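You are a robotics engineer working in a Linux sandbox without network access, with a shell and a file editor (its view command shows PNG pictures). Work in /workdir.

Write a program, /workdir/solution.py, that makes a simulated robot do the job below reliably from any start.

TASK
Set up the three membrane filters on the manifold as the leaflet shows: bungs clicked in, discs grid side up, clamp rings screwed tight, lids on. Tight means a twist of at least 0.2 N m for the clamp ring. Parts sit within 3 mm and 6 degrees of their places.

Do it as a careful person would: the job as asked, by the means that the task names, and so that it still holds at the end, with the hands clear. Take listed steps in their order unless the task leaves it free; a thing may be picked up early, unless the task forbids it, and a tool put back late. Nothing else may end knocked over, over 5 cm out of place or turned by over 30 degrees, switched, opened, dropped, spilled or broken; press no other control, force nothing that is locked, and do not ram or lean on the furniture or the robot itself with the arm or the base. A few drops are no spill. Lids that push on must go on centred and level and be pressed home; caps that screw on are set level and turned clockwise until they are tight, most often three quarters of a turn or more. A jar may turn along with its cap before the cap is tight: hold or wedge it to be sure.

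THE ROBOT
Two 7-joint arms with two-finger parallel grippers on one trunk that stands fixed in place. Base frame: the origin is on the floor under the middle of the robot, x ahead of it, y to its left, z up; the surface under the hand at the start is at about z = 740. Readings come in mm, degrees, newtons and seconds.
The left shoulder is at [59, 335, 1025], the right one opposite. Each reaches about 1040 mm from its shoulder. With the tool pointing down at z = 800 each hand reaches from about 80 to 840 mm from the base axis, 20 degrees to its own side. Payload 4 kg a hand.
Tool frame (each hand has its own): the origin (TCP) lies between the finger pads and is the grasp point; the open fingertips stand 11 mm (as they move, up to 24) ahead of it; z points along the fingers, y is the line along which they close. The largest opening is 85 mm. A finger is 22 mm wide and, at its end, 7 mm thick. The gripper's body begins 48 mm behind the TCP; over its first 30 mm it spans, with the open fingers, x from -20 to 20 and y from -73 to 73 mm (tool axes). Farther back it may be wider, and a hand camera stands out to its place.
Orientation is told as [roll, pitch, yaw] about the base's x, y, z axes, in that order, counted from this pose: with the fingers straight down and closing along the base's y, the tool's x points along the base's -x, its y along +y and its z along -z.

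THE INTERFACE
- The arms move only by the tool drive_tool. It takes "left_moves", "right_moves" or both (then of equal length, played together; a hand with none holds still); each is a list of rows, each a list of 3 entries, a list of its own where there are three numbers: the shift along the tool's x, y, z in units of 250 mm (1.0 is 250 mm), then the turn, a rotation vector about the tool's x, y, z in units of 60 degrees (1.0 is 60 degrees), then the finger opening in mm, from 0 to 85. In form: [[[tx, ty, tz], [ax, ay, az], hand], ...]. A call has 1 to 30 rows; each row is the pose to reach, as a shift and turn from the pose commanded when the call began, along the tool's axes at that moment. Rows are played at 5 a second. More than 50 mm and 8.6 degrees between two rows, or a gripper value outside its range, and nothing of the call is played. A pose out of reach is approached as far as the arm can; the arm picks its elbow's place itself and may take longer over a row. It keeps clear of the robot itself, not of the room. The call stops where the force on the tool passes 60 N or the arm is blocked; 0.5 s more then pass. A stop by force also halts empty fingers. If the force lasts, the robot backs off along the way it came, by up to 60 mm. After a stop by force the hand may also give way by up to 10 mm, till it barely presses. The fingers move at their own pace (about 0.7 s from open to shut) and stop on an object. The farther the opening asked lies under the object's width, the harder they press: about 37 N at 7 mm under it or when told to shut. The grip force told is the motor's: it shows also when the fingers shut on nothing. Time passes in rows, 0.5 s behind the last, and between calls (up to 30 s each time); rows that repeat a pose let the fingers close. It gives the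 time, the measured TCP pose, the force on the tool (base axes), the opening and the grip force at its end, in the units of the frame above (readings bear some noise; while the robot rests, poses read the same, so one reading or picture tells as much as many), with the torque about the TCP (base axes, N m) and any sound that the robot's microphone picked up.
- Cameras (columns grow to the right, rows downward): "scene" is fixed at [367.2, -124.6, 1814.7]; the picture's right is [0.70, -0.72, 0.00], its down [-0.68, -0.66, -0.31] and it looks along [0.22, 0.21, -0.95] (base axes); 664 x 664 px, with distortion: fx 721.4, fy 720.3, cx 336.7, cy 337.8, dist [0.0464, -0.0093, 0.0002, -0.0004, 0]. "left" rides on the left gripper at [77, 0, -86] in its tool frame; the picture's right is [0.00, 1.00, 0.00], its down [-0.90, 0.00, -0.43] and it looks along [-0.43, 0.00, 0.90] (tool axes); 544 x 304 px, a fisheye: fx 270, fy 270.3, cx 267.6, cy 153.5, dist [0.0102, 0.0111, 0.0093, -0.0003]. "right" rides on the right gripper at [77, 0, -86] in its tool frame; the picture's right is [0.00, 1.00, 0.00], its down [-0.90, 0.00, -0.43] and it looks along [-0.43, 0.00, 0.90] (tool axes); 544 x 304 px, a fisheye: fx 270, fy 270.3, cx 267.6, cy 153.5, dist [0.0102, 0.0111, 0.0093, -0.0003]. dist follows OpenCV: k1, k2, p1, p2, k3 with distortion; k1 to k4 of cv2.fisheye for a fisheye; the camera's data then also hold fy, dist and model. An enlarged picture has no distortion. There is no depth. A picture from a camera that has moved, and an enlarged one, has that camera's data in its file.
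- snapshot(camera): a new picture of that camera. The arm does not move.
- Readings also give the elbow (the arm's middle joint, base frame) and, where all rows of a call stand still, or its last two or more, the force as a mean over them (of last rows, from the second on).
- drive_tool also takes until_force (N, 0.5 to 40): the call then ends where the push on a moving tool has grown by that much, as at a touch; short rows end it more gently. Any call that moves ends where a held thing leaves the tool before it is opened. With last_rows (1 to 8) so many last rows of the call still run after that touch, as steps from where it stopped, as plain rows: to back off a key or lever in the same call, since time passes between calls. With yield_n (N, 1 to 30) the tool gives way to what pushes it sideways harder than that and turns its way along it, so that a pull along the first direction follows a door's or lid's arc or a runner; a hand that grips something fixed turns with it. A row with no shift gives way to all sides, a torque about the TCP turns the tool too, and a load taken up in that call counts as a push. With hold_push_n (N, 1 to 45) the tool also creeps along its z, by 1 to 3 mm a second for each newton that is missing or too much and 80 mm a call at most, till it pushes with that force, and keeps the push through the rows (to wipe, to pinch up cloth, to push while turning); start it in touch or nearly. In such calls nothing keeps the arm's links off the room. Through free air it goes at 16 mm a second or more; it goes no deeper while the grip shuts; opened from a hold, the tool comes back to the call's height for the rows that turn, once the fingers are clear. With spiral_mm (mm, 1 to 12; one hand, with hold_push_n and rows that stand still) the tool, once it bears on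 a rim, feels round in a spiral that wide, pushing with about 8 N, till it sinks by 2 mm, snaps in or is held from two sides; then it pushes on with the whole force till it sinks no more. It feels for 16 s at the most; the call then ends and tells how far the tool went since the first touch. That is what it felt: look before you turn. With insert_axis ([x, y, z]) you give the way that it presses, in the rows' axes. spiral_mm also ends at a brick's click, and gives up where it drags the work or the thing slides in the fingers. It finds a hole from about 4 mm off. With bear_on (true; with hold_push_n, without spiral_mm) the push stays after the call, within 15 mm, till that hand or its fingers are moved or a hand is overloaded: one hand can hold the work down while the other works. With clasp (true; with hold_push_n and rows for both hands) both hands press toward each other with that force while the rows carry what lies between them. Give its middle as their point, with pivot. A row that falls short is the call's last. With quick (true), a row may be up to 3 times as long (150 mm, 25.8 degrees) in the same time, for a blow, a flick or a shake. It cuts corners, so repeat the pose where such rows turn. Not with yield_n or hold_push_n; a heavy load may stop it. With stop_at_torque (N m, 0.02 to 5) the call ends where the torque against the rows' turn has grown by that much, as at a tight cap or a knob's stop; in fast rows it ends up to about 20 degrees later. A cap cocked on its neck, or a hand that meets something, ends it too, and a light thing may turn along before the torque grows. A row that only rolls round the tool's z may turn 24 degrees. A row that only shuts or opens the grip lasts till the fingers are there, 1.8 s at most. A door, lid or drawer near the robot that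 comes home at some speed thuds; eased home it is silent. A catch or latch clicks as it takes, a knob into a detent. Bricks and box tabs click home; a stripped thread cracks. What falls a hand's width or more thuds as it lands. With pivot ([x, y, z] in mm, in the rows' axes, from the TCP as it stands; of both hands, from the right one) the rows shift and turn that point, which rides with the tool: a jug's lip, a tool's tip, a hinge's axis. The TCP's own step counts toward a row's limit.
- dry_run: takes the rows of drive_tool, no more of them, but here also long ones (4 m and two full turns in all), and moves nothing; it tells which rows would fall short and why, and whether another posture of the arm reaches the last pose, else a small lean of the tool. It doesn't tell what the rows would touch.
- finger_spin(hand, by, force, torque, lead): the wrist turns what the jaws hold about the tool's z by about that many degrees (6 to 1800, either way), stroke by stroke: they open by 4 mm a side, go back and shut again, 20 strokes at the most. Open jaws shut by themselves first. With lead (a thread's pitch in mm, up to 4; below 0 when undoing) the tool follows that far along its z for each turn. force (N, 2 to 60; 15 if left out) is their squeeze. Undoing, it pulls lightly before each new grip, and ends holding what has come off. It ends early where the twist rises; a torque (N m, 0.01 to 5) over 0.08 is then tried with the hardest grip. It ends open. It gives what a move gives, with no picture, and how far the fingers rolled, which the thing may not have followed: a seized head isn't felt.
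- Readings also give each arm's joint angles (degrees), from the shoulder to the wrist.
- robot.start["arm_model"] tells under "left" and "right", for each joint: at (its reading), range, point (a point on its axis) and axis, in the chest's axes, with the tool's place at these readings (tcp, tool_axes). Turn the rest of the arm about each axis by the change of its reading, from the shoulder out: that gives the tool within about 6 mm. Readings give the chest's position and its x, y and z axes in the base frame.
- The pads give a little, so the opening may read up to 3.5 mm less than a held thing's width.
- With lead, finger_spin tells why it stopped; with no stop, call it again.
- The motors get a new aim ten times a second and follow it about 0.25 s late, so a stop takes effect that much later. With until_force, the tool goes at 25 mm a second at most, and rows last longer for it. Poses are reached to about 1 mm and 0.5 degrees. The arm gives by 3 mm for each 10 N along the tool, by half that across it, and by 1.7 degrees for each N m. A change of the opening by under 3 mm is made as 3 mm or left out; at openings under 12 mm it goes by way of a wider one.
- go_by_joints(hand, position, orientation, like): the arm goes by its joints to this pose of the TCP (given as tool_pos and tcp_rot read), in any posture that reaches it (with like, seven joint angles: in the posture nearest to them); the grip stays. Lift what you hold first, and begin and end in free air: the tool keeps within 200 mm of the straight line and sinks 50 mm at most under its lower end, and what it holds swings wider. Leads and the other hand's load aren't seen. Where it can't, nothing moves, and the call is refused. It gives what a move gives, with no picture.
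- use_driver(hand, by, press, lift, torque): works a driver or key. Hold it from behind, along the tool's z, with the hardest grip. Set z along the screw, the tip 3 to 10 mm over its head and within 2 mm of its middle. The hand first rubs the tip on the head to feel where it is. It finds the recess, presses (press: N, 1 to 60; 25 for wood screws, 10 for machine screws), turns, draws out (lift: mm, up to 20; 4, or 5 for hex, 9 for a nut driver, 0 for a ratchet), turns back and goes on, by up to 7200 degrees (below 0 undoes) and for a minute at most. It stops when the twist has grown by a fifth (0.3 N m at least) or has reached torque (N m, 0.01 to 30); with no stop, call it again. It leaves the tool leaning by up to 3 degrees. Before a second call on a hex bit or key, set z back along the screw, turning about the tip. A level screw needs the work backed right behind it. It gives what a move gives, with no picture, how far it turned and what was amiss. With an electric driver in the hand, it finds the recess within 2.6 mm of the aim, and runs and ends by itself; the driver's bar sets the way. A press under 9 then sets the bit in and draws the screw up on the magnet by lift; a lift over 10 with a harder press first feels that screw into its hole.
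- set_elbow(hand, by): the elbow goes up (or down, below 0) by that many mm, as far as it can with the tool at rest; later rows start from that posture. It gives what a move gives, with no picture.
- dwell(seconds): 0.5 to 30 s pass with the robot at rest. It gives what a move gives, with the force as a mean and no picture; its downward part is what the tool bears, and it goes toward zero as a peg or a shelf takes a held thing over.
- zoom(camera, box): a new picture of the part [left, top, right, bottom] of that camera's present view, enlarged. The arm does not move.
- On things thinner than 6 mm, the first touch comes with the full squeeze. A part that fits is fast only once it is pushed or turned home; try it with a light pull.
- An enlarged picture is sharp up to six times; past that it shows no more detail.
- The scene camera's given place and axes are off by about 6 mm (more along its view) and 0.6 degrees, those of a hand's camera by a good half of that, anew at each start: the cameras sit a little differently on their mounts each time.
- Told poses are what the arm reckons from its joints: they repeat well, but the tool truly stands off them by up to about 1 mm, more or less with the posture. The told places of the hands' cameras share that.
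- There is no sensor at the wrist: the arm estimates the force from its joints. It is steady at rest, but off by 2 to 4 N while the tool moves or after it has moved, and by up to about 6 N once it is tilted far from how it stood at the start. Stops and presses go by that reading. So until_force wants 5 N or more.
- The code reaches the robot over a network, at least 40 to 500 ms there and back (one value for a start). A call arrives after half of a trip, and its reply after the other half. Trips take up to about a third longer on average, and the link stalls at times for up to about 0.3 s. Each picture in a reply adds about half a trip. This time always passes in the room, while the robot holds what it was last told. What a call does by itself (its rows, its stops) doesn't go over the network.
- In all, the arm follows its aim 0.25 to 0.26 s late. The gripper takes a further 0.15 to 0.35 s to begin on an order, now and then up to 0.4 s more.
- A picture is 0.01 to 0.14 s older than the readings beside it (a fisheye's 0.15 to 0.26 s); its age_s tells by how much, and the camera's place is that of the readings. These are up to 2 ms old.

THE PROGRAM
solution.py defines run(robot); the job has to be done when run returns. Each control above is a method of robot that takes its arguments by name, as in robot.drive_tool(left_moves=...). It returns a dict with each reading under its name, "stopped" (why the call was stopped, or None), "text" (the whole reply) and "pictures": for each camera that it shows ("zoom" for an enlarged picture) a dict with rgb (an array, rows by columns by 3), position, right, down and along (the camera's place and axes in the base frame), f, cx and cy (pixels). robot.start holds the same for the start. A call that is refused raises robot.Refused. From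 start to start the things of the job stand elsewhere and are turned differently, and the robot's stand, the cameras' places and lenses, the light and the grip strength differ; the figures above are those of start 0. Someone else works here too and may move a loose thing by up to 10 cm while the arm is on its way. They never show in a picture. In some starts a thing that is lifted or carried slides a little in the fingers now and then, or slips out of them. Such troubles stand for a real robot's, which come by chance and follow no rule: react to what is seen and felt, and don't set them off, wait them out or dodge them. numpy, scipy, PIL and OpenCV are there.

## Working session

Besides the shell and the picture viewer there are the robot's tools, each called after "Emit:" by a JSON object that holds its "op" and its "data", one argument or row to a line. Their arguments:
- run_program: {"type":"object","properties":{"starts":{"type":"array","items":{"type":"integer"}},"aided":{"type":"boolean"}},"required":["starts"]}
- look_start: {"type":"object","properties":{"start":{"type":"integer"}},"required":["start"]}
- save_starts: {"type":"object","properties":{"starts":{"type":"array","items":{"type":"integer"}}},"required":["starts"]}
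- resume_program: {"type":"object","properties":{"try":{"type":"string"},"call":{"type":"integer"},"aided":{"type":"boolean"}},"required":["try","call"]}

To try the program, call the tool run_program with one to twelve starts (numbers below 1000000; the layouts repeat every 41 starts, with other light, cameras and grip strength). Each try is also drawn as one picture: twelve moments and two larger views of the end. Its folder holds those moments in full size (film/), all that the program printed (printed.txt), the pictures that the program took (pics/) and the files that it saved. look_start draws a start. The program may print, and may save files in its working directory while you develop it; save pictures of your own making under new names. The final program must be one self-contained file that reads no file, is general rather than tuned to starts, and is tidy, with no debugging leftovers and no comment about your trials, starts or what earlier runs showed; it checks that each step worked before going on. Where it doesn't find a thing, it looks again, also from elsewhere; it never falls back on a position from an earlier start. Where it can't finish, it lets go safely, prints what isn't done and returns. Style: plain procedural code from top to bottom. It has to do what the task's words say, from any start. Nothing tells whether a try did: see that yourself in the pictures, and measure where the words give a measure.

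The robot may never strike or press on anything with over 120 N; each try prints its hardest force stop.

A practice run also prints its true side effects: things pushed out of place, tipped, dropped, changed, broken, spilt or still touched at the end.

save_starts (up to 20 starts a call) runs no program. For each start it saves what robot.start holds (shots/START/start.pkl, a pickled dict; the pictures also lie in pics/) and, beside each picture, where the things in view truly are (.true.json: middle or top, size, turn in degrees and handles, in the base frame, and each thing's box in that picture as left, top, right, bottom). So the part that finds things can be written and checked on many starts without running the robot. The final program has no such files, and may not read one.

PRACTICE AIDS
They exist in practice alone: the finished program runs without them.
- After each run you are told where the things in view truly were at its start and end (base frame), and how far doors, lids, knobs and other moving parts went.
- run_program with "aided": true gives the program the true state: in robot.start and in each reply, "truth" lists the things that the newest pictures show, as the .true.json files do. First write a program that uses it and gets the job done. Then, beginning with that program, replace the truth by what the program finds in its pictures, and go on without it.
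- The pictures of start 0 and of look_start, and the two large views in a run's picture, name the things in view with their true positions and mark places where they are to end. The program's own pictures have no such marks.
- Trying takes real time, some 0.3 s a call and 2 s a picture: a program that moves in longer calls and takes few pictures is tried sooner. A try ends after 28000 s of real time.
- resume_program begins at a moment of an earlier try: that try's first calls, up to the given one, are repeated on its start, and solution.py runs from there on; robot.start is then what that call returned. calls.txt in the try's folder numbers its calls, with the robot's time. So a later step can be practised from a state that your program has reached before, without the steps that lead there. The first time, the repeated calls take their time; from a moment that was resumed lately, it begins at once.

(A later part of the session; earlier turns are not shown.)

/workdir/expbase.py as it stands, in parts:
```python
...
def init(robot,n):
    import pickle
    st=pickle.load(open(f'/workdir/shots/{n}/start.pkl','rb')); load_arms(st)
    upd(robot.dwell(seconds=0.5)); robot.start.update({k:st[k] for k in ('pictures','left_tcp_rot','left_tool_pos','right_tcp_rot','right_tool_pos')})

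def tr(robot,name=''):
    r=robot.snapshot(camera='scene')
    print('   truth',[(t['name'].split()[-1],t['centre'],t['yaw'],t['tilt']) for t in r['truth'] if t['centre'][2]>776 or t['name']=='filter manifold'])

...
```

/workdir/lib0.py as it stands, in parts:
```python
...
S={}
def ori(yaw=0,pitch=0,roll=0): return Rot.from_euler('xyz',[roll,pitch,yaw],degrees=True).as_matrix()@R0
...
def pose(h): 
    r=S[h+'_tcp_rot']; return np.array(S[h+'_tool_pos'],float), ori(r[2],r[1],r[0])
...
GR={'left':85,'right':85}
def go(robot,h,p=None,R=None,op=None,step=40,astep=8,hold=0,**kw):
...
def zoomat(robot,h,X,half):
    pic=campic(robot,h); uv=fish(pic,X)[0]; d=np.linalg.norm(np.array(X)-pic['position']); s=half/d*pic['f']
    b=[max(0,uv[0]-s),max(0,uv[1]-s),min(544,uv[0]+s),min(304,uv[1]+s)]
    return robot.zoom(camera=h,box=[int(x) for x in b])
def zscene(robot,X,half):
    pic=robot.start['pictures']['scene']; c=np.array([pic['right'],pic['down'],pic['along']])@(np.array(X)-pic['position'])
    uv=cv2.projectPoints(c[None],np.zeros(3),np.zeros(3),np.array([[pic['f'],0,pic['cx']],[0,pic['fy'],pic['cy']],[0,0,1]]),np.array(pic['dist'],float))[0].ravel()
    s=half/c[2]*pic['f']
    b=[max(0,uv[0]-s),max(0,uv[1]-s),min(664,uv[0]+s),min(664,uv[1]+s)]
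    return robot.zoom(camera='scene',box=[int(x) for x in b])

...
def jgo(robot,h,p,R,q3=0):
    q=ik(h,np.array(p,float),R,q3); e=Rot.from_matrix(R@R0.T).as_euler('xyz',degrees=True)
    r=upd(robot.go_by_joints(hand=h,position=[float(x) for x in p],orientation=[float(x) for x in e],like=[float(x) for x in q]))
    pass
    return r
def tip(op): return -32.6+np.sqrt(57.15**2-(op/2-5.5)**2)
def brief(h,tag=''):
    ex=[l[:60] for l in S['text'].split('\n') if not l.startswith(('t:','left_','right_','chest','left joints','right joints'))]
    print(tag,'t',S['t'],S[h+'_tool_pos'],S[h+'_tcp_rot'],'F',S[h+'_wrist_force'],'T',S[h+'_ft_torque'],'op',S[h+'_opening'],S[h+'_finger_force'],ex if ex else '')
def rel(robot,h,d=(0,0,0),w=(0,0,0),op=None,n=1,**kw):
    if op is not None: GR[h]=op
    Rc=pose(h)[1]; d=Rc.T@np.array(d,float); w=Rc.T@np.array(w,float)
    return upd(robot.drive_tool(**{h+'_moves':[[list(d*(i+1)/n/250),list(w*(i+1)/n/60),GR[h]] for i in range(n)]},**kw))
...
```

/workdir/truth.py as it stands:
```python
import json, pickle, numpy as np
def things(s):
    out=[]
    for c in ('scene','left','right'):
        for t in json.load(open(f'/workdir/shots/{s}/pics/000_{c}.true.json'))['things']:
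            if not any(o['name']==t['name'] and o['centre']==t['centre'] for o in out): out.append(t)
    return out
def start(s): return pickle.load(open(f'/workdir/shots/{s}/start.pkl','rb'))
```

Emit:
{"op": "resume_program", "data": {
  "try": "runs/012_start10",
  "call": 280,
  "aided": true
}}

```text
start 10: the program ran to its end; ended at 535 s after 25 calls; force stops 0; side effects: mf holder0 is still touched; mf ring0 is still touched; picture: runs/013_start10/film.png
truly, at the start (base frame, mm): filter manifold middle [570.0, 122.0, 774.0], turned -90.0 degrees; filter holder middle [625.0, 432.0, 769.0], turned 151.0 degrees; membrane disc middle [323.0, 340.0, 758.0], turned -90.0 degrees; filter funnel middle [405.0, 133.0, 772.0], turned -175.0 degrees; funnel lid middle [320.0, 122.0, 754.0], turned -180.0 degrees; filter holder middle [381.0, 514.0, 769.0], turned 113.0 degrees; membrane disc middle [395.0, 340.0, 758.0], turned -90.0 degrees; filter funnel middle [474.0, -50.0, 772.0], turned -25.0 degrees; funnel lid middle [474.0, 248.0, 754.0], turned -130.0 degrees; filter holder middle [300.0, 505.0, 769.0], turned 117.0 degrees; membrane disc middle [467.0, 340.0, 758.0], turned -90.0 degrees; filter funnel middle [509.0, -154.0, 772.0], turned -98.0 degrees; funnel lid middle [475.0, 166.0, 754.0], turned -10.0 degrees; rubber bung middle [317.0, 248.0, 753.0], turned 73.0 degrees; clamp ring middle [380.0, -2.0, 750.0], turned -84.0 degrees; rubber bung middle [403.0, 203.0, 753.0], turned 163.0 degrees
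truly, at the end (base frame, mm): filter manifold middle [570.0, 122.0, 774.0], turned -90.0 degrees; filter holder middle [570.0, 217.0, 825.0], turned 48.0 degrees; filter funnel middle [570.0, 217.0, 886.0], turned 39.0 degrees; funnel lid middle [320.0, 122.0, 754.0], turned -180.0 degrees; filter holder middle [381.0, 514.0, 769.0], turned 113.0 degrees; filter funnel middle [474.0, -50.0, 772.0], turned -25.0 degrees; funnel lid middle [474.0, 248.0, 754.0], turned -130.0 degrees; filter holder middle [300.0, 505.0, 769.0], turned 117.0 degrees; filter funnel middle [509.0, -154.0, 772.0], turned -98.0 degrees; funnel lid middle [475.0, 166.0, 754.0], turned -10.0 degrees; rubber bung middle [317.0, 248.0, 753.0], turned 73.0 degrees; clamp ring middle [570.0, 217.0, 852.0], turned -154.0 degrees; rubber bung middle [570.0, 217.0, 807.0], turned 156.0 degrees; clamp ring middle [384.0, -110.0, 750.0], turned -154.0 degrees; rubber bung middle [584.0, 330.0, 753.0], turned 23.0 degrees; clamp ring middle [297.0, 47.0, 750.0], turned -162.0 degrees
0 0 -145.0 1.9 T 0.03 0.16 57.6 24.1 [] 
0 1 -159.8 1.4 T 0.08 -0.12 57.6 24.1 [] [('holder', 825.0, 116.0), ('funnel', 886.0, 154.0), ('ring', 853.0, -43.0), ('bung', 807.0, 157.0)]
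0 2 -175.0 0.3 T 0.01 -0.38 57.6 24.0 [] 
0 3 170.5 0.9 T 0.27 -0.5 57.6 23.9 [] [('holder', 825.0, 116.0), ('funnel', 886.0, 125.0), ('ring', 852.0, -72.0), ('bung', 807.0, 157.0)]
0 4 155.5 0.6 T 0.55 -0.59 57.6 22.6 [] [('holder', 825.0, 116.0), ('funnel', 886.0, 110.0), ('ring', 852.0, -84.0), ('bung', 807.0, 157.0)]
0 5 140.7 0.9 T 0.58 -0.42 57.6 22.5 [] [('holder', 825.0, 104.0), ('funnel', 886.0, 95.0), ('ring', 852.0, -98.0), ('bung', 807.0, 157.0)]
1 0 -144.0 1.5 T 0.71 -0.6 57.6 24.1 [] [('holder', 825.0, 92.0), ('funnel', 886.0, 83.0), ('ring', 852.0, -110.0), ('bung', 807.0, 157.0)]
1 1 -159.3 1.2 T 0.53 -0.6 57.6 24.3 [] [('holder', 825.0, 77.0), ('funnel', 886.0, 68.0), ('ring', 852.0, -126.0), ('bung', 807.0, 157.0)]
1 2 -174.2 3.2 T 0.59 -0.42 58.0 25.2 [] [('holder', 825.0, 62.0), ('funnel', 886.0, 53.0), ('ring', 852.0, -140.0), ('bung', 807.0, 157.0)]
1 3 171.4 5.2 T 0.76 -0.56 58.0 25.6 [] [('holder', 825.0, 48.0), ('funnel', 886.0, 39.0), ('ring', 852.0, -154.0), ('bung', 807.0, 156.0)]
```

```bash
cd /workdir && tail -1 runs/013_start10/calls.txt; cat > exp.py <<'E'
def run(robot):
    init(robot,10)
    h='left'; s=np.array([570.5,217,0]); GR[h]=53; GR['right']=34
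    rel(robot,h,op=66); rel(robot,'right',op=56); brief(h); brief('right')
    go(robot,h,[*s[:2],990],ori(180))
    p,R=pose('right'); go(robot,'right',p-R[:,2]*70); go(robot,'right',p-R[:,2]*100+[0,-30,100])
    jgo(robot,'right',[600,-520,1080],ori(180)); tr(robot)
    xy=[474,248]
    go(robot,h,[*xy,990],ori(180),op=40)
    z=752+tip(14)
    go(robot,h,[*xy,z+40]); zoomat(robot,h,[*xy,755],40); go(robot,h,[*xy,z],step=20,hold=2); go(robot,h,[*xy,z]); brief(h,'down')
    rel(robot,h,op=12); brief(h,'grip')
    go(robot,h,[*xy,z+20],step=10); go(robot,h,[*xy,990]); brief(h); zoomat(robot,h,[*xy,970],40)
    go(robot,h,[*s[:2],965],hold=2); go(robot,h,[*s[:2],965]); brief(h); zoomat(robot,h,[*s[:2],930],50); tr(robot)
    rel(robot,h,d=(0,0,-26),n=13,until_force=6); brief(h,'touch'); tr(robot); zscene(robot,[*s[:2],920],50)
    rel(robot,h,op=30); brief(h); go(robot,h,[*s[:2],990]); tr(robot); zscene(robot,[*s[:2],920],50)
    go(robot,h,[*s[:2],968],op=0,hold=3); 
    for i in range(14):
        rel(robot,h,d=(0,0,-2)); brief(h)
        if S['left_wrist_force'][2]>25: break
    go(robot,h,[*s[:2],990]); tr(robot); zscene(robot,[*s[:2],920],50)
E
cat lib0.py expbase.py exp.py > solution.py
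```

```text
305 535.0 s snapshot
```

Emit:
{"op": "resume_program", "data": {
  "try": "runs/013_start10",
  "call": 305,
  "aided": true
}}

```text
start 10: the program ran to its end; ended at 594 s after 43 calls; force stops 0; side effects: none; picture: runs/014_start10/film.png
truly, at the start (base frame, mm): filter manifold middle [570.0, 122.0, 774.0], turned -90.0 degrees; filter holder middle [625.0, 432.0, 769.0], turned 151.0 degrees; membrane disc middle [323.0, 340.0, 758.0], turned -90.0 degrees; filter funnel middle [405.0, 133.0, 772.0], turned -175.0 degrees; funnel lid middle [320.0, 122.0, 754.0], turned -180.0 degrees; filter holder middle [381.0, 514.0, 769.0], turned 113.0 degrees; membrane disc middle [395.0, 340.0, 758.0], turned -90.0 degrees; filter funnel middle [474.0, -50.0, 772.0], turned -25.0 degrees; funnel lid middle [474.0, 248.0, 754.0], turned -130.0 degrees; filter holder middle [300.0, 505.0, 769.0], turned 117.0 degrees; membrane disc middle [467.0, 340.0, 758.0], turned -90.0 degrees; filter funnel middle [509.0, -154.0, 772.0], turned -98.0 degrees; funnel lid middle [475.0, 166.0, 754.0], turned -10.0 degrees; rubber bung middle [317.0, 248.0, 753.0], turned 73.0 degrees; clamp ring middle [380.0, -2.0, 750.0], turned -84.0 degrees; rubber bung middle [403.0, 203.0, 753.0], turned 163.0 degrees
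truly, at the end (base frame, mm): filter manifold middle [570.0, 122.0, 774.0], turned -90.0 degrees; filter holder middle [571.0, 217.0, 825.0], turned 50.0 degrees; membrane disc middle [323.0, 340.0, 758.0], turned -90.0 degrees; filter funnel middle [570.0, 216.0, 886.0], turned 39.0 degrees; funnel lid middle [320.0, 122.0, 754.0], turned -180.0 degrees; filter holder middle [381.0, 514.0, 769.0], turned 113.0 degrees; membrane disc middle [395.0, 340.0, 758.0], turned -90.0 degrees; filter funnel middle [474.0, -50.0, 772.0], turned -25.0 degrees; funnel lid middle [570.0, 217.0, 925.0], turned -130.0 degrees; filter holder middle [300.0, 505.0, 769.0], turned 117.0 degrees; filter funnel middle [509.0, -154.0, 772.0], turned -98.0 degrees; funnel lid middle [475.0, 166.0, 754.0], turned -10.0 degrees; rubber bung middle [317.0, 248.0, 753.0], turned 73.0 degrees; clamp ring middle [571.0, 217.0, 852.0], turned -153.0 degrees; rubber bung middle [570.0, 217.0, 807.0], turned 156.0 degrees; clamp ring middle [384.0, -110.0, 750.0], turned -154.0 degrees
nel', [571.0, 216.0, 886.0], 39.0, 0), ('lid', [570.0, 217.0, 941.0], -130.0, 1), ('disc', [570.0, 217.0, 853.0], -156.0, 0), ('ring', [571.0, 217.0, 852.0], -153.0, 0), ('bung', [570.0, 217.0, 807.0], 156.0, 0)]
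touch t 573.3 [570.7, 216.8, 949.0] [0.1, -0.1, 179.8] F [-0.5, -0.4, 1.9] T [-0.15, 0.04, 0.13] op 14.0 16.2 ['stopped in row 11 (left hand): the force on the tool changed']
   truth [('manifold', [570.0, 122.0, 774.0], -90.0, 0), ('holder', [571.0, 217.0, 825.0], 50.0, 0), ('funnel', [570.0, 217.0, 886.0], 39.0, 0), ('lid', [570.0, 217.0, 925.0], -130.0, 0), ('disc', [570.0, 217.0, 853.0], -156.0, 0), ('ring', [571.0, 217.0, 852.0], -153.0, 0), ('bung', [570.0, 217.0, 807.0], 156.0, 0)]
 t 575.8 [570.8, 216.8, 949.0] [0.1, -0.1, 179.8] F [-0.3, -0.4, 1.1] T [-0.15, 0.05, 0.14] op 30.0 0.1 
   truth [('manifold', [570.0, 122.0, 774.0], -90.0, 0), ('holder', [571.0, 217.0, 825.0], 50.0, 0), ('funnel', [570.0, 217.0, 886.0], 39.0, 0), ('lid', [570.0, 217.0, 925.0], -130.0, 0), ('ring', [571.0, 217.0, 852.0], -153.0, 0), ('bung', [570.0, 217.0, 807.0], 156.0, 0)]
 t 580.8 [570.4, 217.1, 966.2] [0.1, -0.1, 179.8] F [-0.1, 0.3, 1.3] T [-0.15, 0.1, 0.0] op 0.0 46.0 
 t 581.9 [570.4, 216.9, 964.0] [0.1, -0.2, 179.8] F [-0.1, 0.6, 1.5] T [-0.19, 0.1, -0.03] op 0.0 46.4 
 t 583.0 [570.2, 217.1, 962.1] [0.1, -0.1, 179.8] F [1.2, 0.4, 2.5] T [-0.2, 0.32, 0.0] op 0.0 47.1 
 t 584.0 [570.3, 217.0, 962.1] [0.1, 0.0, 179.8] F [0.9, 1.0, 5.1] T [-0.29, 0.37, 0.01] op 0.0 48.1 
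 t 585.1 [570.5, 217.0, 962.1] [0.1, 0.0, 179.8] F [0.0, 1.0, 8.5] T [-0.25, 0.38, 0.0] op 0.0 47.9 
 t 586.1 [571.0, 216.9, 962.1] [0.1, 0.1, 179.8] F [-0.6, 1.2, 11.6] T [-0.28, 0.42, 0.0] op 0.0 47.9 
 t 587.2 [570.8, 217.0, 962.1] [0.2, 0.2, 179.8] F [-1.2, 1.3, 14.4] T [-0.24, 0.42, -0.01] op 0.0 47.4 
 t 588.2 [570.7, 217.0, 962.0] [0.2, 0.3, 179.8] F [-1.5, 1.4, 17.6] T [-0.25, 0.48, -0.01] op 0.0 47.8 
 t 589.3 [570.8, 217.0, 962.1] [0.2, 0.3, 179.8] F [-2.1, 1.6, 20.7] T [-0.26, 0.51, -0.01] op 0.0 47.2 
 t 590.3 [571.1, 216.9, 962.1] [0.3, 0.4, 179.8] F [-2.7, 1.6, 23.7] T [-0.25, 0.51, -0.01] op 0.0 47.3 
 t 591.3 [571.5, 216.8, 962.1] [0.3, 0.5, 179.8] F [-3.2, 1.6, 26.7] T [-0.26, 0.56, -0.01] op 0.0 48.0 
   truth [('manifold', [570.0, 122.0, 774.0], -90.0, 0), ('holder', [571.0, 217.0, 825.0], 50.0, 0), ('funnel', [570.0, 216.0, 886.0], 39.0, 0), ('lid', [570.0, 217.0, 925.0], -130.0, 0), ('ring', [571.0, 217.0, 852.0], -153.0, 0), ('bung', [570.0, 217.0, 807.0], 156.0, 0)]
```

```bash
cd /workdir && cat > exp.py <<'E'
def yaws(robot):
    r=robot.snapshot(camera='right')
    return [(t['name'].split()[-1],t['centre'][2],t['yaw']) for t in r['truth'] if t['centre'][2]>776]
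def run(robot):
    init(robot,10)
    h='left'; s=np.array([570.5,217,0]); GR[h]=53; GR['right']=34
    rel(robot,h,op=66); brief(h); brief('right')
    rel(robot,'right',op=0); brief('right')
    go(robot,h,[*s[:2],876],ori(230)); brief(h); brief('right'); rel(robot,h,op=0); brief(h); brief('right')
    for i in range(12):
            rel(robot,h,w=(0,0,-4),n=1); a=S['left_ft_torque'][2]
            ex=[l for l in S['text'].split('\n') if 'heard' in l or 'reach' in l]
            print(i,S['left_tcp_rot'][2],S['left_wrist_force'][2],'T',a,S['right_ft_torque'][2],S['left_opening'],S['left_finger_force'],ex,yaws(robot))
    rel(robot,h,op=66); brief(h); brief('right'); rel(robot,'right',op=56); brief('right'); print(yaws(robot))
E
cat lib0.py expbase.py exp.py > solution.py
```

```text
(no output)
```

Emit:
{"op": "resume_program", "data": {
  "try": "runs/013_start10",
  "call": 305,
  "aided": true
}}

```text
start 10: the program ran to its end; ended at 567 s after 32 calls; force stops 0; side effects: none; picture: runs/015_start10/film.png
truly, at the start (base frame, mm): filter manifold middle [570.0, 122.0, 774.0], turned -90.0 degrees; filter holder middle [625.0, 432.0, 769.0], turned 151.0 degrees; membrane disc middle [323.0, 340.0, 758.0], turned -90.0 degrees; filter funnel middle [405.0, 133.0, 772.0], turned -175.0 degrees; funnel lid middle [320.0, 122.0, 754.0], turned -180.0 degrees; filter holder middle [381.0, 514.0, 769.0], turned 113.0 degrees; membrane disc middle [395.0, 340.0, 758.0], turned -90.0 degrees; filter funnel middle [474.0, -50.0, 772.0], turned -25.0 degrees; funnel lid middle [474.0, 248.0, 754.0], turned -130.0 degrees; filter holder middle [300.0, 505.0, 769.0], turned 117.0 degrees; membrane disc middle [467.0, 340.0, 758.0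], turned -90.0 degrees; filter funnel middle [509.0, -154.0, 772.0], turned -98.0 degrees; funnel lid middle [475.0, 166.0, 754.0], turned -10.0 degrees; rubber bung middle [317.0, 248.0, 753.0], turned 73.0 degrees; clamp ring middle [380.0, -2.0, 750.0], turned -84.0 degrees; rubber bung middle [403.0, 203.0, 753.0], turned 163.0 degrees
truly, at the end (base frame, mm): filter manifold middle [570.0, 122.0, 774.0], turned -90.0 degrees; filter holder middle [570.0, 217.0, 825.0], turned 6.0 degrees; membrane disc middle [323.0, 340.0, 758.0], turned -90.0 degrees; filter funnel middle [570.0, 217.0, 886.0], turned -3.0 degrees; funnel lid middle [320.0, 122.0, 754.0], turned -180.0 degrees; filter holder middle [381.0, 514.0, 769.0], turned 113.0 degrees; membrane disc middle [395.0, 340.0, 758.0], turned -90.0 degrees; filter funnel middle [474.0, -50.0, 772.0], turned -25.0 degrees; funnel lid middle [474.0, 248.0, 754.0], turned -130.0 degrees; filter holder middle [300.0, 505.0, 769.0], turned 117.0 degrees; filter funnel middle [509.0, -154.0, 772.0], turned -98.0 degrees; funnel lid middle [475.0, 166.0, 754.0], turned -10.0 degrees; rubber bung middle [317.0, 248.0, 753.0], turned 73.0 degrees; clamp ring middle [570.0, 217.0, 852.0], turned 164.0 degrees; rubber bung middle [570.0, 217.0, 807.0], turned 156.0 degrees; clamp ring middle [384.0, -110.0, 750.0], turned -154.0 degrees
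.5 
 t 542.2 [570.0, 217.7, 875.1] [0.0, -0.2, -131.3] F [-0.2, 0.7, 1.3] T [-0.1, 0.02, -0.02] op 66.0 0.1 
 t 542.2 [558.0, 213.0, 827.4] [-0.2, 81.8, -160.2] F [2.4, -0.5, 1.8] T [0.44, 0.47, 0.28] op 39.6 55.8 
 t 544.4 [570.4, 217.3, 875.3] [0.0, -0.2, -131.4] F [-0.1, 1.1, 1.5] T [-0.21, 0.06, -0.01] op 58.4 56.7 
 t 544.4 [558.0, 213.0, 827.4] [-0.2, 81.8, -160.2] F [2.5, -0.7, 1.8] T [0.34, 0.45, 0.31] op 39.6 56.1 
0 -133.4 1.3 T 1.03 -0.96 58.4 56.5 [] [('holder', 825.0, 48.0), ('funnel', 886.0, 39.0), ('ring', 852.0, -155.0), ('bung', 807.0, 156.0)]
1 -137.3 1.5 T 1.06 -1.13 58.4 57.1 [] [('holder', 825.0, 44.0), ('funnel', 886.0, 35.0), ('ring', 852.0, -159.0), ('bung', 807.0, 156.0)]
2 -141.8 0.9 T 1.0 -0.97 58.4 56.9 [] [('holder', 825.0, 39.0), ('funnel', 886.0, 30.0), ('ring', 852.0, -163.0), ('bung', 807.0, 156.0)]
3 -146.2 0.7 T 0.64 -0.63 58.4 56.5 [] [('holder', 825.0, 35.0), ('funnel', 886.0, 26.0), ('ring', 852.0, -168.0), ('bung', 807.0, 156.0)]
4 -150.0 0.4 T 0.89 -0.74 58.4 57.0 [] [('holder', 825.0, 31.0), ('funnel', 886.0, 22.0), ('ring', 852.0, -171.0), ('bung', 807.0, 156.0)]
5 -153.4 1.9 T 1.26 -1.01 58.4 56.7 [] [('holder', 825.0, 28.0), ('funnel', 886.0, 19.0), ('ring', 852.0, -175.0), ('bung', 807.0, 156.0)]
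6 -157.3 -0.6 T 1.19 -1.12 58.4 57.1 [] [('holder', 825.0, 24.0), ('funnel', 886.0, 15.0), ('ring', 852.0, -179.0), ('bung', 807.0, 156.0)]
7 -161.5 0.5 T 1.04 -1.02 58.4 56.7 [] [('holder', 825.0, 20.0), ('funnel', 886.0, 10.0), ('ring', 852.0, 177.0), ('bung', 807.0, 156.0)]
8 -165.8 0.8 T 0.92 -0.82 58.4 57.0 [] [('holder', 825.0, 15.0), ('funnel', 886.0, 6.0), ('ring', 852.0, 173.0), ('bung', 807.0, 156.0)]
9 -170.5 0.7 T 0.66 -0.6 58.4 57.0 [] [('holder', 825.0, 11.0), ('funnel', 886.0, 1.0), ('ring', 852.0, 168.0), ('bung', 807.0, 156.0)]
10 -173.7 1.8 T 0.97 -1.16 58.4 56.7 [] [('holder', 825.0, 7.0), ('funnel', 886.0, -2.0), ('ring', 852.0, 165.0), ('bung', 807.0, 156.0)]
11 -177.1 1.0 T 1.24 -1.5 58.4 57.7 [] [('holder', 825.0, 4.0), ('funnel', 886.0, -5.0), ('ring', 852.0, 161.0), ('bung', 807.0, 156.0)]
 t 564.7 [570.9, 217.8, 875.4] [0.0, -0.4, -179.4] F [1.0, 0.6, 0.7] T [-0.1, 0.27, -0.05] op 66.4 0.1 
 t 564.7 [558.3, 212.6, 827.3] [-0.1, 81.8, -160.1] F [3.3, 1.9, 2.4] T [0.49, 0.58, -0.09] op 39.2 55.3 
 t 566.1 [558.2, 212.7, 828.4] [-0.2, 81.8, -160.2] F [3.2, 1.8, 2.2] T [0.46, 0.79, -0.17] op 55.5 0.1 
[('holder', 825.0, 6.0), ('funnel', 886.0, -3.0), ('ring', 852.0, 164.0), ('bung', 807.0, 156.0)]
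```

```bash
cd /workdir && python3 - <<'E'
from truth import *
import collections
st=start(0); print(st.keys()); 
for h in ('left','right'):
    m=st['arm_model'][h]
    for k,v in m.items(): print(h,k,np.round(v,2).tolist())
P=np.array([[*start(s)['left_tool_pos'],*start(s)['right_tool_pos'],*start(s)['left_tcp_rot'],*start(s)['right_tcp_rot']] for s in range(40)])
print(P.min(0),P.max(0))
Q=np.array([[*start(s)['left_joint angles'],*start(s)['right_joint angles']] for s in range(40)]); print(Q.min(0),Q.max(0))
C=np.array([start(s)['chest position'] for s in range(40)]); print(C.min(0),C.max(0))
d=collections.defaultdict(set)
for s in range(40):
    for t in things(s): d[t['name']].add((tuple(t['size']),t['centre'][2],t['tilt']))
for k in d: print(k,d[k])
print(things(0)[1])
print({k:(v if k!='rgb' else v.shape) for k,v in st['pictures']['left'].items()})
print(open('runs/010_start10/pics/139_zoom.json').read())
E
```

```text
dict_keys(['stopped', 'text', 't', 'left_tool_pos', 'left_tcp_rot', 'left_wrist_force', 'left_ft_torque', 'left_opening', 'left_finger_force', 'left_joint angles', 'left_elbow', 'right_tool_pos', 'right_tcp_rot', 'right_wrist_force', 'right_ft_torque', 'right_opening', 'right_finger_force', 'right_joint angles', 'right_elbow', 'chest position', 'chest axes', 'pictures', 'arm_model'])
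left at [-6.16, 26.7, -36.77, 78.71, 15.86, 79.75, 149.55]
left range [[-175.0, 175.0], [-126.0, 126.0], [-175.0, 175.0], [2.0, 145.0], [-175.0, 175.0], [-117.0, 117.0], [-175.0, 175.0]]
left point [[60.0, 330.0, -128.4], [59.4, 335.3, 0.0], [152.7, 351.8, 187.9], [243.9, 356.5, 377.6], [417.8, 247.1, 342.2], [507.6, 194.1, 323.3], [507.5, 194.0, 155.9]]
left axis [[0.0, 0.0, -1.0], [-0.11, 0.99, 0.0], [0.45, 0.05, 0.89], [0.45, 0.85, -0.27], [0.85, -0.5, -0.18], [0.51, 0.86, 0.0], [-0.0, 0.0, -1.0]]Traceback (most recent call last):
  File "<stdin>", line 6, in <module>
    return _wrapfunc(a, 'round', decimals=decimals, out=out)
    return _wrapit(obj, method, *args, **kwds)
    result = getattr(arr, method)(*args, **kwds)
numpy._core._exceptions._UFuncOutputCastingError: Cannot cast ufunc 'multiply' output from dtype('float64') to dtype('bool') with casting rule 'same_kind'
```

Emit:
{"op": "save_starts", "data": {
  "starts": [41,51,92,1005]
}}

```text
shots/41: start.pkl, pics/000_scene.true.json, pics/000_right.true.json, pics/000_left.true.json
shots/51: start.pkl, pics/000_scene.true.json, pics/000_right.true.json, pics/000_left.true.json
shots/92: start.pkl, pics/000_scene.true.json, pics/000_right.true.json, pics/000_left.true.json
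shots/1005: start.pkl, pics/000_scene.true.json, pics/000_right.true.json, pics/000_left.true.json
```

```bash
cd /workdir && python3 - <<'E'
from truth import *
import collections
st=start(0)
for h in ('left','right'):
    m=st['arm_model'][h]
    for k,v in m.items():
        if k not in('point','axis','at'): print(h,k,v)
P=np.array([[*start(s)['left_tool_pos'],*start(s)['right_tool_pos'],*start(s)['left_tcp_rot'],*start(s)['right_tcp_rot']] for s in range(40)])
print(P.min(0),P.max(0))
Q=np.array([[*start(s)['left_joint angles'],*start(s)['right_joint angles']] for s in range(40)]); print(Q.min(0),Q.max(0))
C=np.array([start(s)['chest position'] for s in range(40)]); print(C.min(0),C.max(0))
d=collections.defaultdict(set)
for s in range(40):
    for t in things(s): d[t['name']].add((tuple(t['size']),t['centre'][2],t['tilt']))
for k in d: print(k,d[k])
print(things(0)[1])
print({k:(v if k!='rgb' else v.shape) for k,v in st['pictures']['left'].items()})
print(open('runs/010_start10/pics/139_zoom.json').read())
for a in (0,41,10,51,92,21,1005): print(a,[(t['name'][-6:],t['centre']) for t in things(a)[:3]],start(a)['left_tool_pos'],start(a)['chest position'],start(a)['pictures']['scene']['position'])
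E
```

```text
left range [[-175.0, 175.0], [-126.0, 126.0], [-175.0, 175.0], [2.0, 145.0], [-175.0, 175.0], [-117.0, 117.0], [-175.0, 175.0]]
left slides [False, False, False, False, False, False, False]
left tcp [507.5, 194.0, 13.8]
left tool_axes [[-1.0, 0.0002, 0.0001], [0.0002, 1.0, 0.0], [-0.0001, 0.0, -1.0]]
right range [[-175.0, 175.0], [-126.0, 126.0], [-175.0, 175.0], [2.0, 145.0], [-175.0, 175.0], [-117.0, 117.0], [-175.0, 175.0]]
right slides [False, False, False, False, False, False, False]
right tcp [485.4, -244.0, 12.7]
right tool_axes [[-1.0, 0.0023, -0.0008], [0.0023, 1.0, 0.0007], [0.0008, 0.0007, -1.0]]
[ 4.0310e+02  1.0480e+02  1.0036e+03  3.7220e+02 -3.1440e+02  1.0011e+03
 -2.0000e-01 -2.0000e-01 -1.0000e-01 -1.0000e-01 -2.0000e-01 -2.0000e-01] [ 5.4710e+02  5.1640e+02  1.1024e+03  5.3570e+02 -1.3800e+01  1.1032e+03
  2.0000e-01  1.0000e-01  2.0000e-01  1.0000e-01  2.0000e-01  2.0000e-01]
[ -26.7    7.2  -70.1   68.5  -32.1   71.6 -168.6  -49.7   14.9  -87.1
   67.4    0.3   72.1  134.5] [ 39.7  34.9  70.4  91.4  32.6  89.2 168.4  44.2  36.   -0.9  89.1  32.2
  91.1 145. ]
[-2.0000e-01 -1.0000e-01  1.0246e+03] [2.000e-01 3.000e-01 1.025e+03]
filter manifold {((340.0, 92.0, 68.0), 774.0, 0)}
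filter holder {((50.0, 50.0, 58.0), 774.0, 0), ((50.0, 50.0, 58.0), 769.0, 0), ((50.0, 50.0, 58.0), 769.0, 180)}
membrane disc {((38.0, 38.0, 6.0), 758.0, 0)}
filter funnel {((48.0, 48.0, 64.0), 772.0, 0)}
funnel lid {((46.0, 46.0, 27.0), 754.0, 0)}
rubber bung {((34.0, 34.0, 26.0), 753.0, 0)}
clamp ring {((57.0, 57.0, 20.0), 750.0, 0)}
{'name': 'filter holder', 'centre': [691.0, 467.0, 769.0], 'size': [50.0, 50.0, 58.0], 'yaw': -71.0, 'tilt': 0, 'foot_top_z': [740.0, 798.0], 'box': [213, 140, 228, 173]}
{'position': array([ 430.4,  194.3, 1125.6]), 'right': array([ 1.e-04,  1.e+00, -5.e-04]), 'down': array([9.031e-01, 2.000e-04, 4.295e-01]), 'along': array([ 4.295e-01, -5.000e-04, -9.031e-01]), 'f': 270.0, 'cx': 267.6, 'cy': 153.5, 'fy': 270.3, 'dist': array([ 0.0102,  0.0111,  0.0093, -0.0003]), 'model': 'fisheye', 'age_s': 0.228, 'rgb': (304, 544, 3)}
{"position": [433.5, 165.6, 924.2], "right": [0.342, -0.9397, -0.0018], "down": [-0.5204, -0.1878, -0.833], "along": [0.7824, 0.2859, -0.5532], "f": 853.7, "cx": 274.0, "cy": 334.3, "age_s": 0.198}
0 [('nifold', [759.0, 8.0, 774.0]), ('holder', [691.0, 467.0, 769.0]), ('e disc', [482.0, 297.0, 758.0])] [507.5, 194.3, 1038.9] [-0.0, 0.1, 1024.8] [ 367.2 -124.6 1814.7]
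41 [('nifold', [759.0, 8.0, 774.0]), ('holder', [691.0, 467.0, 769.0]), ('e disc', [482.0, 297.0, 758.0])] [426.7, 170.5, 1099.7] [-0.1, 0.1, 1024.7] [ 402.7  -91.7 1829. ]
10 [('nifold', [570.0, 122.0, 774.0]), ('holder', [625.0, 432.0, 769.0]), ('e disc', [323.0, 340.0, 758.0])] [481.6, 401.6, 1081.3] [0.0, 0.1, 1024.9] [ 249.4 -629.7 1212.2]
51 [('nifold', [570.0, 122.0, 774.0]), ('holder', [625.0, 432.0, 769.0]), ('e disc', [323.0, 340.0, 758.0])] [454.6, 296.6, 1037.3] [0.1, 0.0, 1024.7] [ 238.3    8.6 1773.1]
92 [('nifold', [570.0, 122.0, 774.0]), ('holder', [625.0, 432.0, 769.0]), ('e disc', [323.0, 340.0, 758.0])] [429.6, 332.8, 1107.5] [-0.0, 0.2, 1024.9] [ 124.5 -533.6 1358. ]
21 [('nifold', [650.0, 92.0, 774.0]), ('holder', [357.0, 419.0, 769.0]), ('e disc', [349.0, 306.0, 758.0])] [487.6, 239.3, 1025.2] [0.0, -0.1, 1024.9] [ 144.2   92.1 1763.3]
1005 [('nifold', [650.0, 92.0, 774.0]), ('holder', [357.0, 420.0, 769.0]), ('e disc', [349.0, 306.0, 758.0])] [466.7, 277.7, 1059.0] [-0.1, -0.0, 1024.9] [ 241.4  -61.5 1780.7]
```

```bash
mkdir -p /workdir/src && cd /workdir/src && cat > a_base.py <<'E'
import cv2
import numpy as np
from scipy.spatial.transform import Rotation

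HANDS = ("left", "right")
UP = np.array([0.0, 0.0, 1.0])
FINGERS_DOWN = np.diag([-1.0, 1.0, -1.0])
TABLE = 740.0

now = {}      # the newest readings
arms = {}     # joint model of each arm
asked = {}    # finger opening last asked of each hand


def unit(v):
    return v / (np.linalg.norm(v, axis=-1, keepdims=True) + 1e-12)


def turn(axis, degrees):
    return Rotation.from_rotvec(np.multiply.outer(np.radians(degrees), axis)).as_matrix()


def attitude(yaw, lean):
    return turn(UP, yaw) @ FINGERS_DOWN @ turn(np.array([0.0, 1.0, 0.0]), lean)


def pose(hand):
    spin = Rotation.from_euler("xyz", now[hand + "_tcp_rot"], degrees=True)
    return np.array(now[hand + "_tool_pos"], float), spin.as_matrix() @ FINGERS_DOWN


def joints(hand):
    return np.array(now[hand + "_joint angles"], float)


def read_arms(start):
    origin, chest = np.array(start["chest position"]), np.array(start["chest axes"])
    for hand in HANDS:
        model = start["arm_model"][hand]
        arms[hand] = {
            "at": np.array(model["at"]),
            "range": np.array(model["range"]),
            "point": origin + np.array(model["point"]) @ chest,
            "axis": unit(np.array(model["axis"]) @ chest),
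            "tcp": origin + np.array(model["tcp"]) @ chest,
            "axes": Rotation.from_matrix((np.array(model["tool_axes"]) @ chest).T).as_matrix(),
        }


def forward(hand, q):
    arm = arms[hand]
    spin, shift = np.tile(np.eye(3), (len(q), 1, 1)), np.zeros((len(q), 3))
    points, axes = [], []
    for point, axis, angle in zip(arm["point"], arm["axis"], (q - arm["at"]).T):
        points.append(spin @ point + shift)
        axes.append(spin @ axis)
        spin = spin @ turn(axis, angle)
        shift = points[-1] - spin @ point
    return spin @ arm["tcp"] + shift, spin @ arm["axes"], np.stack(points, 1), np.stack(axes, 1)


def inverse(hand, places, spins, near=None, swivel=0.0):
    arm = arms[hand]
    shoulder, elbow, wrist = arm["point"][[1, 3, 5]]
    upper, fore = np.linalg.norm(elbow - shoulder), np.linalg.norm(wrist - elbow)
    goal = places - np.linalg.norm(arm["tcp"] - wrist) * spins[:, :, 2]
    span = goal - [*arm["point"][0, :2], shoulder[2]]
    reach = np.clip(np.linalg.norm(span, axis=1), 200, upper + fore - 2)
    q = np.zeros((len(goal), 7))
    q[:, 0] = np.arctan2(span[:, 1], span[:, 0]) * arm["axis"][0, 2]
    q[:, 1] = np.arccos(unit(span)[:, 2]) - np.arccos((reach**2 + upper**2 - fore**2) / (2 * upper * reach))
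    q[:, 3] = np.arccos((reach**2 - upper**2 - fore**2) / (2 * upper * fore))
    q = np.degrees(q)
    q[:, 2] = swivel
    for _ in range(7):
        _, _, points, axes = forward(hand, q)
        lever = np.cross(axes[:, [0, 1, 3]], points[:, [5]] - points[:, [0, 1, 3]])
        step = np.linalg.solve(lever @ lever.transpose(0, 2, 1) + 4 * np.eye(3),
                               lever @ (goal - points[:, 5])[:, :, None])
        q[:, [0, 1, 3]] += np.clip(np.degrees(step[:, :, 0]), -25, 25)
    _, straight, points, axes = forward(hand, q)
    basis = np.stack([np.cross(axes[:, 5], axes[:, 4]), axes[:, 5], axes[:, 4]], 2)
    m = basis.transpose(0, 2, 1) @ spins @ straight.transpose(0, 2, 1) @ basis
    q[:, 4] = np.degrees(np.arctan2(m[:, 1, 2], m[:, 0, 2]))
    q[:, 5] = np.degrees(np.arccos(np.clip(m[:, 2, 2], -1, 1)))
    q[:, 6] = np.degrees(np.arctan2(m[:, 2, 1], -m[:, 2, 0]))
    mirror = (q * [1, 1, 1, 1, 1, -1, 1] + [0, 0, 0, 0, 180, 0, 180] + 180) % 360 - 180
    if near is None:
        swap = np.abs(q[:, 4]) > 100
    else:
        swap = np.abs(mirror - near)[:, 4:6].sum(1) < np.abs(q - near)[:, 4:6].sum(1)
    q = np.where(swap[:, None], mirror, q)
    slack = np.minimum(q - arm["range"][:, 0], arm["range"][:, 1] - q)
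    slack[:, 3] = np.minimum(q[:, 3] - 18, arm["range"][3, 1] - q[:, 3])
    slack = np.minimum(slack.min(1), np.abs(q[:, 5]) - 8)
    slack[np.linalg.norm(goal - points[:, 5], axis=1) > 1] = -99
    return q, slack
E
cd /workdir && python3 - <<'E'
exec(open('src/a_base.py').read())
from truth import *
import time
st=start(10); read_arms(st); now.update(st)
P=np.array([[400,-120,1040],[400,100,1040],[400,320,1040],[450,320,1040],[450,-120,1040],[600,-120,1040],[600,320,1040],[330,330,1120],[558,212,828.]])
R=attitude(np.array([180]*8+[200]),np.array([0,0,0,22,22,30,30,0,82]))
t=time.time()
for h in HANDS:
    q,s=inverse(h,P,R); p,Rr,pts,_=forward(h,q); print(np.c_[q,s,pts[:,3]].round()); print(np.abs(p-P).max(1).round(2),np.abs(Rr-R).max())
print(time.time()-t)
E
```

```text
[[ 5.300e+01  3.600e+01  0.000e+00  5.600e+01 -0.000e+00  8.800e+01
  -5.300e+01  2.900e+01  2.150e+02  1.340e+02  1.363e+03]
 [ 3.400e+01  1.500e+01  0.000e+00  9.000e+01 -0.000e+00  7.500e+01
  -3.400e+01  4.200e+01  1.520e+02  2.750e+02  1.432e+03]
 [ 2.000e+00  5.000e+00  0.000e+00  1.020e+02 -0.000e+00  7.300e+01
  -2.000e+00  4.300e+01  1.000e+02  3.340e+02  1.444e+03]
 [ 2.000e+00 -2.000e+00  0.000e+00  1.140e+02  1.000e+00  4.600e+01
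  -2.000e+00  3.100e+01  4.300e+01  3.360e+02  1.445e+03]
 [ 5.900e+01  3.100e+01  0.000e+00  6.900e+01  2.000e+01  6.900e+01
  -6.400e+01  4.800e+01  1.780e+02  1.470e+02  1.385e+03]
 [ 4.900e+01  4.200e+01  0.000e+00  5.400e+01  2.500e+01  6.600e+01
  -5.600e+01  3.600e+01  2.460e+02  1.210e+02  1.339e+03]
 [ 1.000e+00  1.300e+01  0.000e+00  1.000e+02  1.000e+00  3.600e+01
  -2.000e+00  2.800e+01  1.580e+02  3.330e+02  1.434e+03]
 [-0.000e+00 -6.000e+00  0.000e+00  9.900e+01 -0.000e+00  8.700e+01
   0.000e+00  3.000e+01  1.600e+01  3.350e+02  1.443e+03]
 [ 4.600e+01  6.900e+01  0.000e+00  1.270e+02 -6.500e+01 -8.900e+01
  -1.500e+01  1.800e+01  3.350e+02  4.800e+01  1.173e+03]]
[0.18 0.21 0.25 0.25 0.18 0.19 0.25 0.25 0.31] 0.00019974195495166136
[[  32.   13.    0.   92.    0.   74.  -32.   43.  145. -284. 1434.]
 [  52.   34.    0.   61.    0.   85.  -52.   32.  210. -150. 1374.]
 [  62.   87.    0.  -16.    0.  109.  -62.  -99.  260.   40. 1044.]
 [  67.   90.    0.  -20.   21.  100.  -62.  -99.  229.   55. 1023.]
 [  37.    7.    0.  104.   17.   52.  -46.   41.  105. -302. 1442.]
 [  28.   20.    0.   91.   20.   44.  -40.   36.  190. -266. 1420.]
 [  59.   91.    0.  -16.   25.   89.  -56.  -99.  280.   29. 1019.]
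 [  68.   82.    0.  -16.    0.  115.  -68.  -99.  223.   53. 1085.]
 [  64.   70.    0.   94.  -47.  -70.   12.   47.  236.   23. 1172.]]
[1.4000e-01 1.8000e-01 2.0362e+02 1.9940e+02 1.7000e-01 1.6000e-01
 2.0421e+02 2.1293e+02 2.6000e-01] 0.00013327089195933577
0.005042076110839844
```

```bash
cd /workdir/src && cat > b_motion.py <<'E'


world = {"posts": [], "boxes": []}
load = {}


def fingertip(opening):
    return np.sqrt(57.15**2 - (opening / 2 - 5.5)**2) - 32.6


def hull(opening):
    gap, tip = opening / 2, fingertip(opening)
    balls = [(0, 0, -88, 30), (0, 0, -115, 38), (0, 0, -150, 44), (0, 0, -190, 44), (0, 0, -230, 44),
             (0, 0, -270, 46), (83, 0, -94, 22), (83, 0, -110, 22), (55, 0, -120, 16), (58, 0, -155, 20),
             (-39, 0, -95, 19), (-39, 0, -112, 19)]
    for s in (-1, 1):
        balls += [(55, 30 * s, -155, 21), (0, 28 * s, -85, 22)]
        for x in (-7.5, 0, 7.5):
            balls += [(x, s * (gap + y), tip - z, r) for y, z, r in
                      ((3.5, 3.5, 3.5), (4.5, 12, 4), (6, 22, 5), (9, 33, 6), (17, 43, 7), (24, 51, 7))]
        balls += [(0, s * (gap / 2 + 42), tip / 2 - 68, 9), (0, 60 * s, -84, 10)]
        for x in (-13, 13):
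            balls += [(x, s * (gap + 7.5), tip - 44.5, 6.5), (x, s * (gap / 2 + 10), tip / 2 - 61, 6.5)]
    return np.array(balls, float)


def bulk(hand, q, opening, extra=()):
    places, spins, points, _ = forward(hand, q)
    balls = np.vstack([hull(opening), np.reshape(extra, (-1, 4))])
    centres = [places[:, None] + balls[:, :3] @ spins.transpose(0, 2, 1)]
    share = np.linspace(0, 1, 6)[:, None]
    centres.append(points[:, [5]] * (1 - share) + points[:, [3]] * share)
    centres.append(points[:, [3]] * (1 - share[1:4]) + points[:, [1]] * share[1:4])
    return np.concatenate(centres, 1), np.r_[balls[:, 3], 56, 46, 46, 46, 50, 64, 52, 50, 50]


def other(hand):
    return HANDS[1 - HANDS.index(hand)]


def gap_to_arm(centres, radii, hand, q, opening):
    theirs, sizes = bulk(hand, q[None], opening)
    return (np.linalg.norm(centres[:, :, None] - theirs[0], axis=3) - radii[:, None] - sizes).min((1, 2))


def clearance(hand, q, opening, extra=(), skip=None, alone=False):
    centres, radii = bulk(hand, q, opening, extra)
    gap = centres[..., 2] - TABLE + 8
    for x, y, radius, top in world["posts"]:
        if skip is None or np.hypot(x - skip[0], y - skip[1]) > 12:
            side, over = np.hypot(centres[..., 0] - x, centres[..., 1] - y) - radius, centres[..., 2] - top
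            gap = np.minimum(gap, np.where((side > 0) & (over > 0), np.hypot(side, over), np.maximum(side, over)))
    for middle, axes, half in world["boxes"]:
        out = np.abs((centres - middle) @ axes) - half
        gap = np.minimum(gap, np.linalg.norm(np.maximum(out, 0), axis=2) + np.minimum(out.max(2), 0))
    gap = (gap - radii).min(1)
    if alone:
        return gap
    return np.minimum(gap, gap_to_arm(centres, radii, other(hand), joints(other(hand)), asked[other(hand)]) - 10)


def glide(robot, hand, place=None, spin=None, opening=None, step=45.0, rest=0, **options):
    if opening is not None:
        asked[hand] = float(opening)
    here, facing = pose(hand)
    shift = np.zeros(3) if place is None else facing.T @ (place - here)
    swing = np.zeros(3) if spin is None else Rotation.from_matrix(facing.T @ spin).as_rotvec(degrees=True)
    count = max(np.linalg.norm(shift) / step, np.linalg.norm(swing) / 8, 1)
    count = min(int(np.ceil(count)), 30 - rest)
    rows = [[(shift * i / count / 250).tolist(), (swing * i / count / 60).tolist(), asked[hand]]
            for i in range(1, count + 1)]
    now.update(robot.drive_tool(**{hand + "_moves": rows + rows[-1:] * rest}, **options))
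    return now["stopped"]


def swing_to(robot, hand, q):
    places, spins, _, _ = forward(hand, q[None])
    angles = Rotation.from_matrix(spins[0] @ FINGERS_DOWN).as_euler("xyz", degrees=True)
    now.update(robot.go_by_joints(hand=hand, position=places[0].tolist(), orientation=angles.tolist(),
                                  like=q.tolist()))


def path_gap(hand, first, last):
    path = np.linspace(first, last, 25)
    gap = clearance(hand, path, asked[hand], load.get(hand, ()))
    places = forward(hand, path)[0]
    ends = [gap[i] + np.linalg.norm(places - places[i], axis=1) / 5 - 3 for i in (0, -1)]
    return (gap - np.minimum(22, np.minimum(*ends))).min()


def travel(robot, hand, place, spin):
    here, facing = pose(hand)
    lifts = np.array([0, 40, 80, 130, 190, 260])
    starts, start_slack = inverse(hand, here + lifts[:, None] * UP, np.tile(facing, (6, 1, 1)), joints(hand), joints(hand)[2])
    ends, end_slack = inverse(hand, place + lifts[:, None] * UP, np.tile(spin, (6, 1, 1)))
    starts[0], start_slack[0] = joints(hand), 99
    pairs = sorted((lifts[i] + lifts[j], i, j) for i in range(6) for j in range(6) if start_slack[i] > 0 and end_slack[j] > 0)
    for _, i, j in pairs:
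        if path_gap(hand, starts[i], ends[j]) >= 0:
            if i:
                glide(robot, hand, here + lifts[i] * UP)
            swing_to(robot, hand, ends[j])
            if j:
                glide(robot, hand, place, spin)
            return True
    return False
E
cd /workdir && cat > exp.py <<'E'

import json
def fishp(pic,X):
    c=(np.atleast_2d(np.array(X,float))-pic['position'])@np.array([pic['right'],pic['down'],pic['along']]).T
    r=np.hypot(c[:,0],c[:,1])+1e-9; th=np.arctan2(r,c[:,2]); k=pic['dist']
    td=th*(1+k[0]*th**2+k[1]*th**4+k[2]*th**6+k[3]*th**8)
    return np.c_[pic['f']*td*c[:,0]/r+pic['cx'],pic['fy']*td*c[:,1]/r+pic['cy']]
def campic(robot,h):
    p0=robot.start['pictures'][h]; Rs=Rotation.from_euler("xyz", robot.start[h + "_tcp_rot"], degrees=True).as_matrix()@FINGERS_DOWN; ps=np.array(robot.start[h+'_tool_pos'])
    p,R=pose(h); T=R@Rs.T; q=dict(p0)
    q['position']=p+T@(p0['position']-ps)
    for k in ('right','down','along'): q[k]=T@p0[k]
    return q
def zoomat(robot,h,X,half):
    pic=campic(robot,h); uv=fishp(pic,X)[0]; d=np.linalg.norm(np.array(X)-pic['position']); s=half/d*pic['f']
    b=[max(0,uv[0]-s),max(0,uv[1]-s),min(544,uv[0]+s),min(304,uv[1]+s)]
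    return robot.zoom(camera=h,box=[int(x) for x in b])
def run(robot):
    import pickle
    now.update(robot.start); read_arms(robot.start); asked.update(left=85.,right=85.)
    T=[]; D=dict(survey=[],close=[])
    def note(r):
        for t in r.get('truth',[]):
            for o in T:
                if o['name']==t['name'] and np.linalg.norm(np.subtract(o['centre'],t['centre']))<3: break
            else: T.append(t)
        return r
    note(robot.start)
    print(travel(robot,'right',np.array([340,-430,1120.]),attitude(165,0)),now['t'])
    for x,y,lean in [(400,320,0),(400,110,0),(400,-100,0),(450,-100,22),(450,110,22),(450,320,22),(600,320,30),(600,110,30),(600,-100,30)]:
        ok=travel(robot,'left',np.array([x,y,1040.]),attitude(180,lean))
        a=note(robot.snapshot(camera='left'))['pictures']['left']; b=robot.zoom(camera='left',box=[120,0,424,304])['pictures']['zoom']
        D['survey'].append((a,b))
    print(now['t'])
    m=[t for t in T if 'manifold' in t['name']][0]; mc=np.array(m['centre'])
    for t in T:
        if t is not m: world['posts'].append((*t['centre'][:2],t['size'][0]/2,t['foot_top_z'][1]))
    world['boxes']=[(mc,turn(UP,m['yaw']),np.array([170,46,34.])),(np.array([500,max(t['centre'][1] for t in T)+130,1000]),np.eye(3),np.array([900,100,900.])),
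      (mc+[150+100*.87,0,100-50],turn(np.array([0,1.,0]),30),np.array([100,260,300.]))]
    rng=np.random.default_rng(0)
    jobs=[]
    for k in ('bung','holder','disc','funnel','ring','lid'):
        c=[t for t in T if t['name'].endswith(k)]; c.sort(key=lambda t:-t['tilt']*9+np.hypot(t['centre'][0]-400,t['centre'][1]-200))
        jobs.append((k,np.array(c[0]['centre']),c[0]['foot_top_z'][1],c[0]['tilt'],4 if k=='ring' else 2))
    jobs.append(('socket',np.r_[mc[:2],800],808,0,2))
    for k,c,top,tilt,n in jobs:
        done=0
        for it in range(60):
            yaw=rng.uniform(60,300); lean=rng.choice([0,0,20,30,-20]); R=attitude(yaw,lean); p=np.array([c[0],c[1],top+60])
            q,s=inverse('left',p[None],R[None])
            if s[0]<10 or clearance('left',q,85)[0]<20: continue
            if not travel(robot,'left',p,R): print('no path'); continue
            glide(robot,'left')
            r=zoomat(robot,'left',c,48)
            D['close'].append(dict(kind=k,centre=c,top=top,tilt=tilt,pic=r['pictures']['zoom'],pose=pose('left'),truth=r.get('truth')))
            done+=1
            if done==n: break
    D['truth']=T; D['start']={k:v for k,v in robot.start.items()}
    pickle.dump(D,open('data.pkl','wb'))
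    travel(robot,'left',np.array([400,300,1100.]),attitude(180,0))
E
cat src/a_base.py src/b_motion.py exp.py > solution.py
```

```text
(no output)
```

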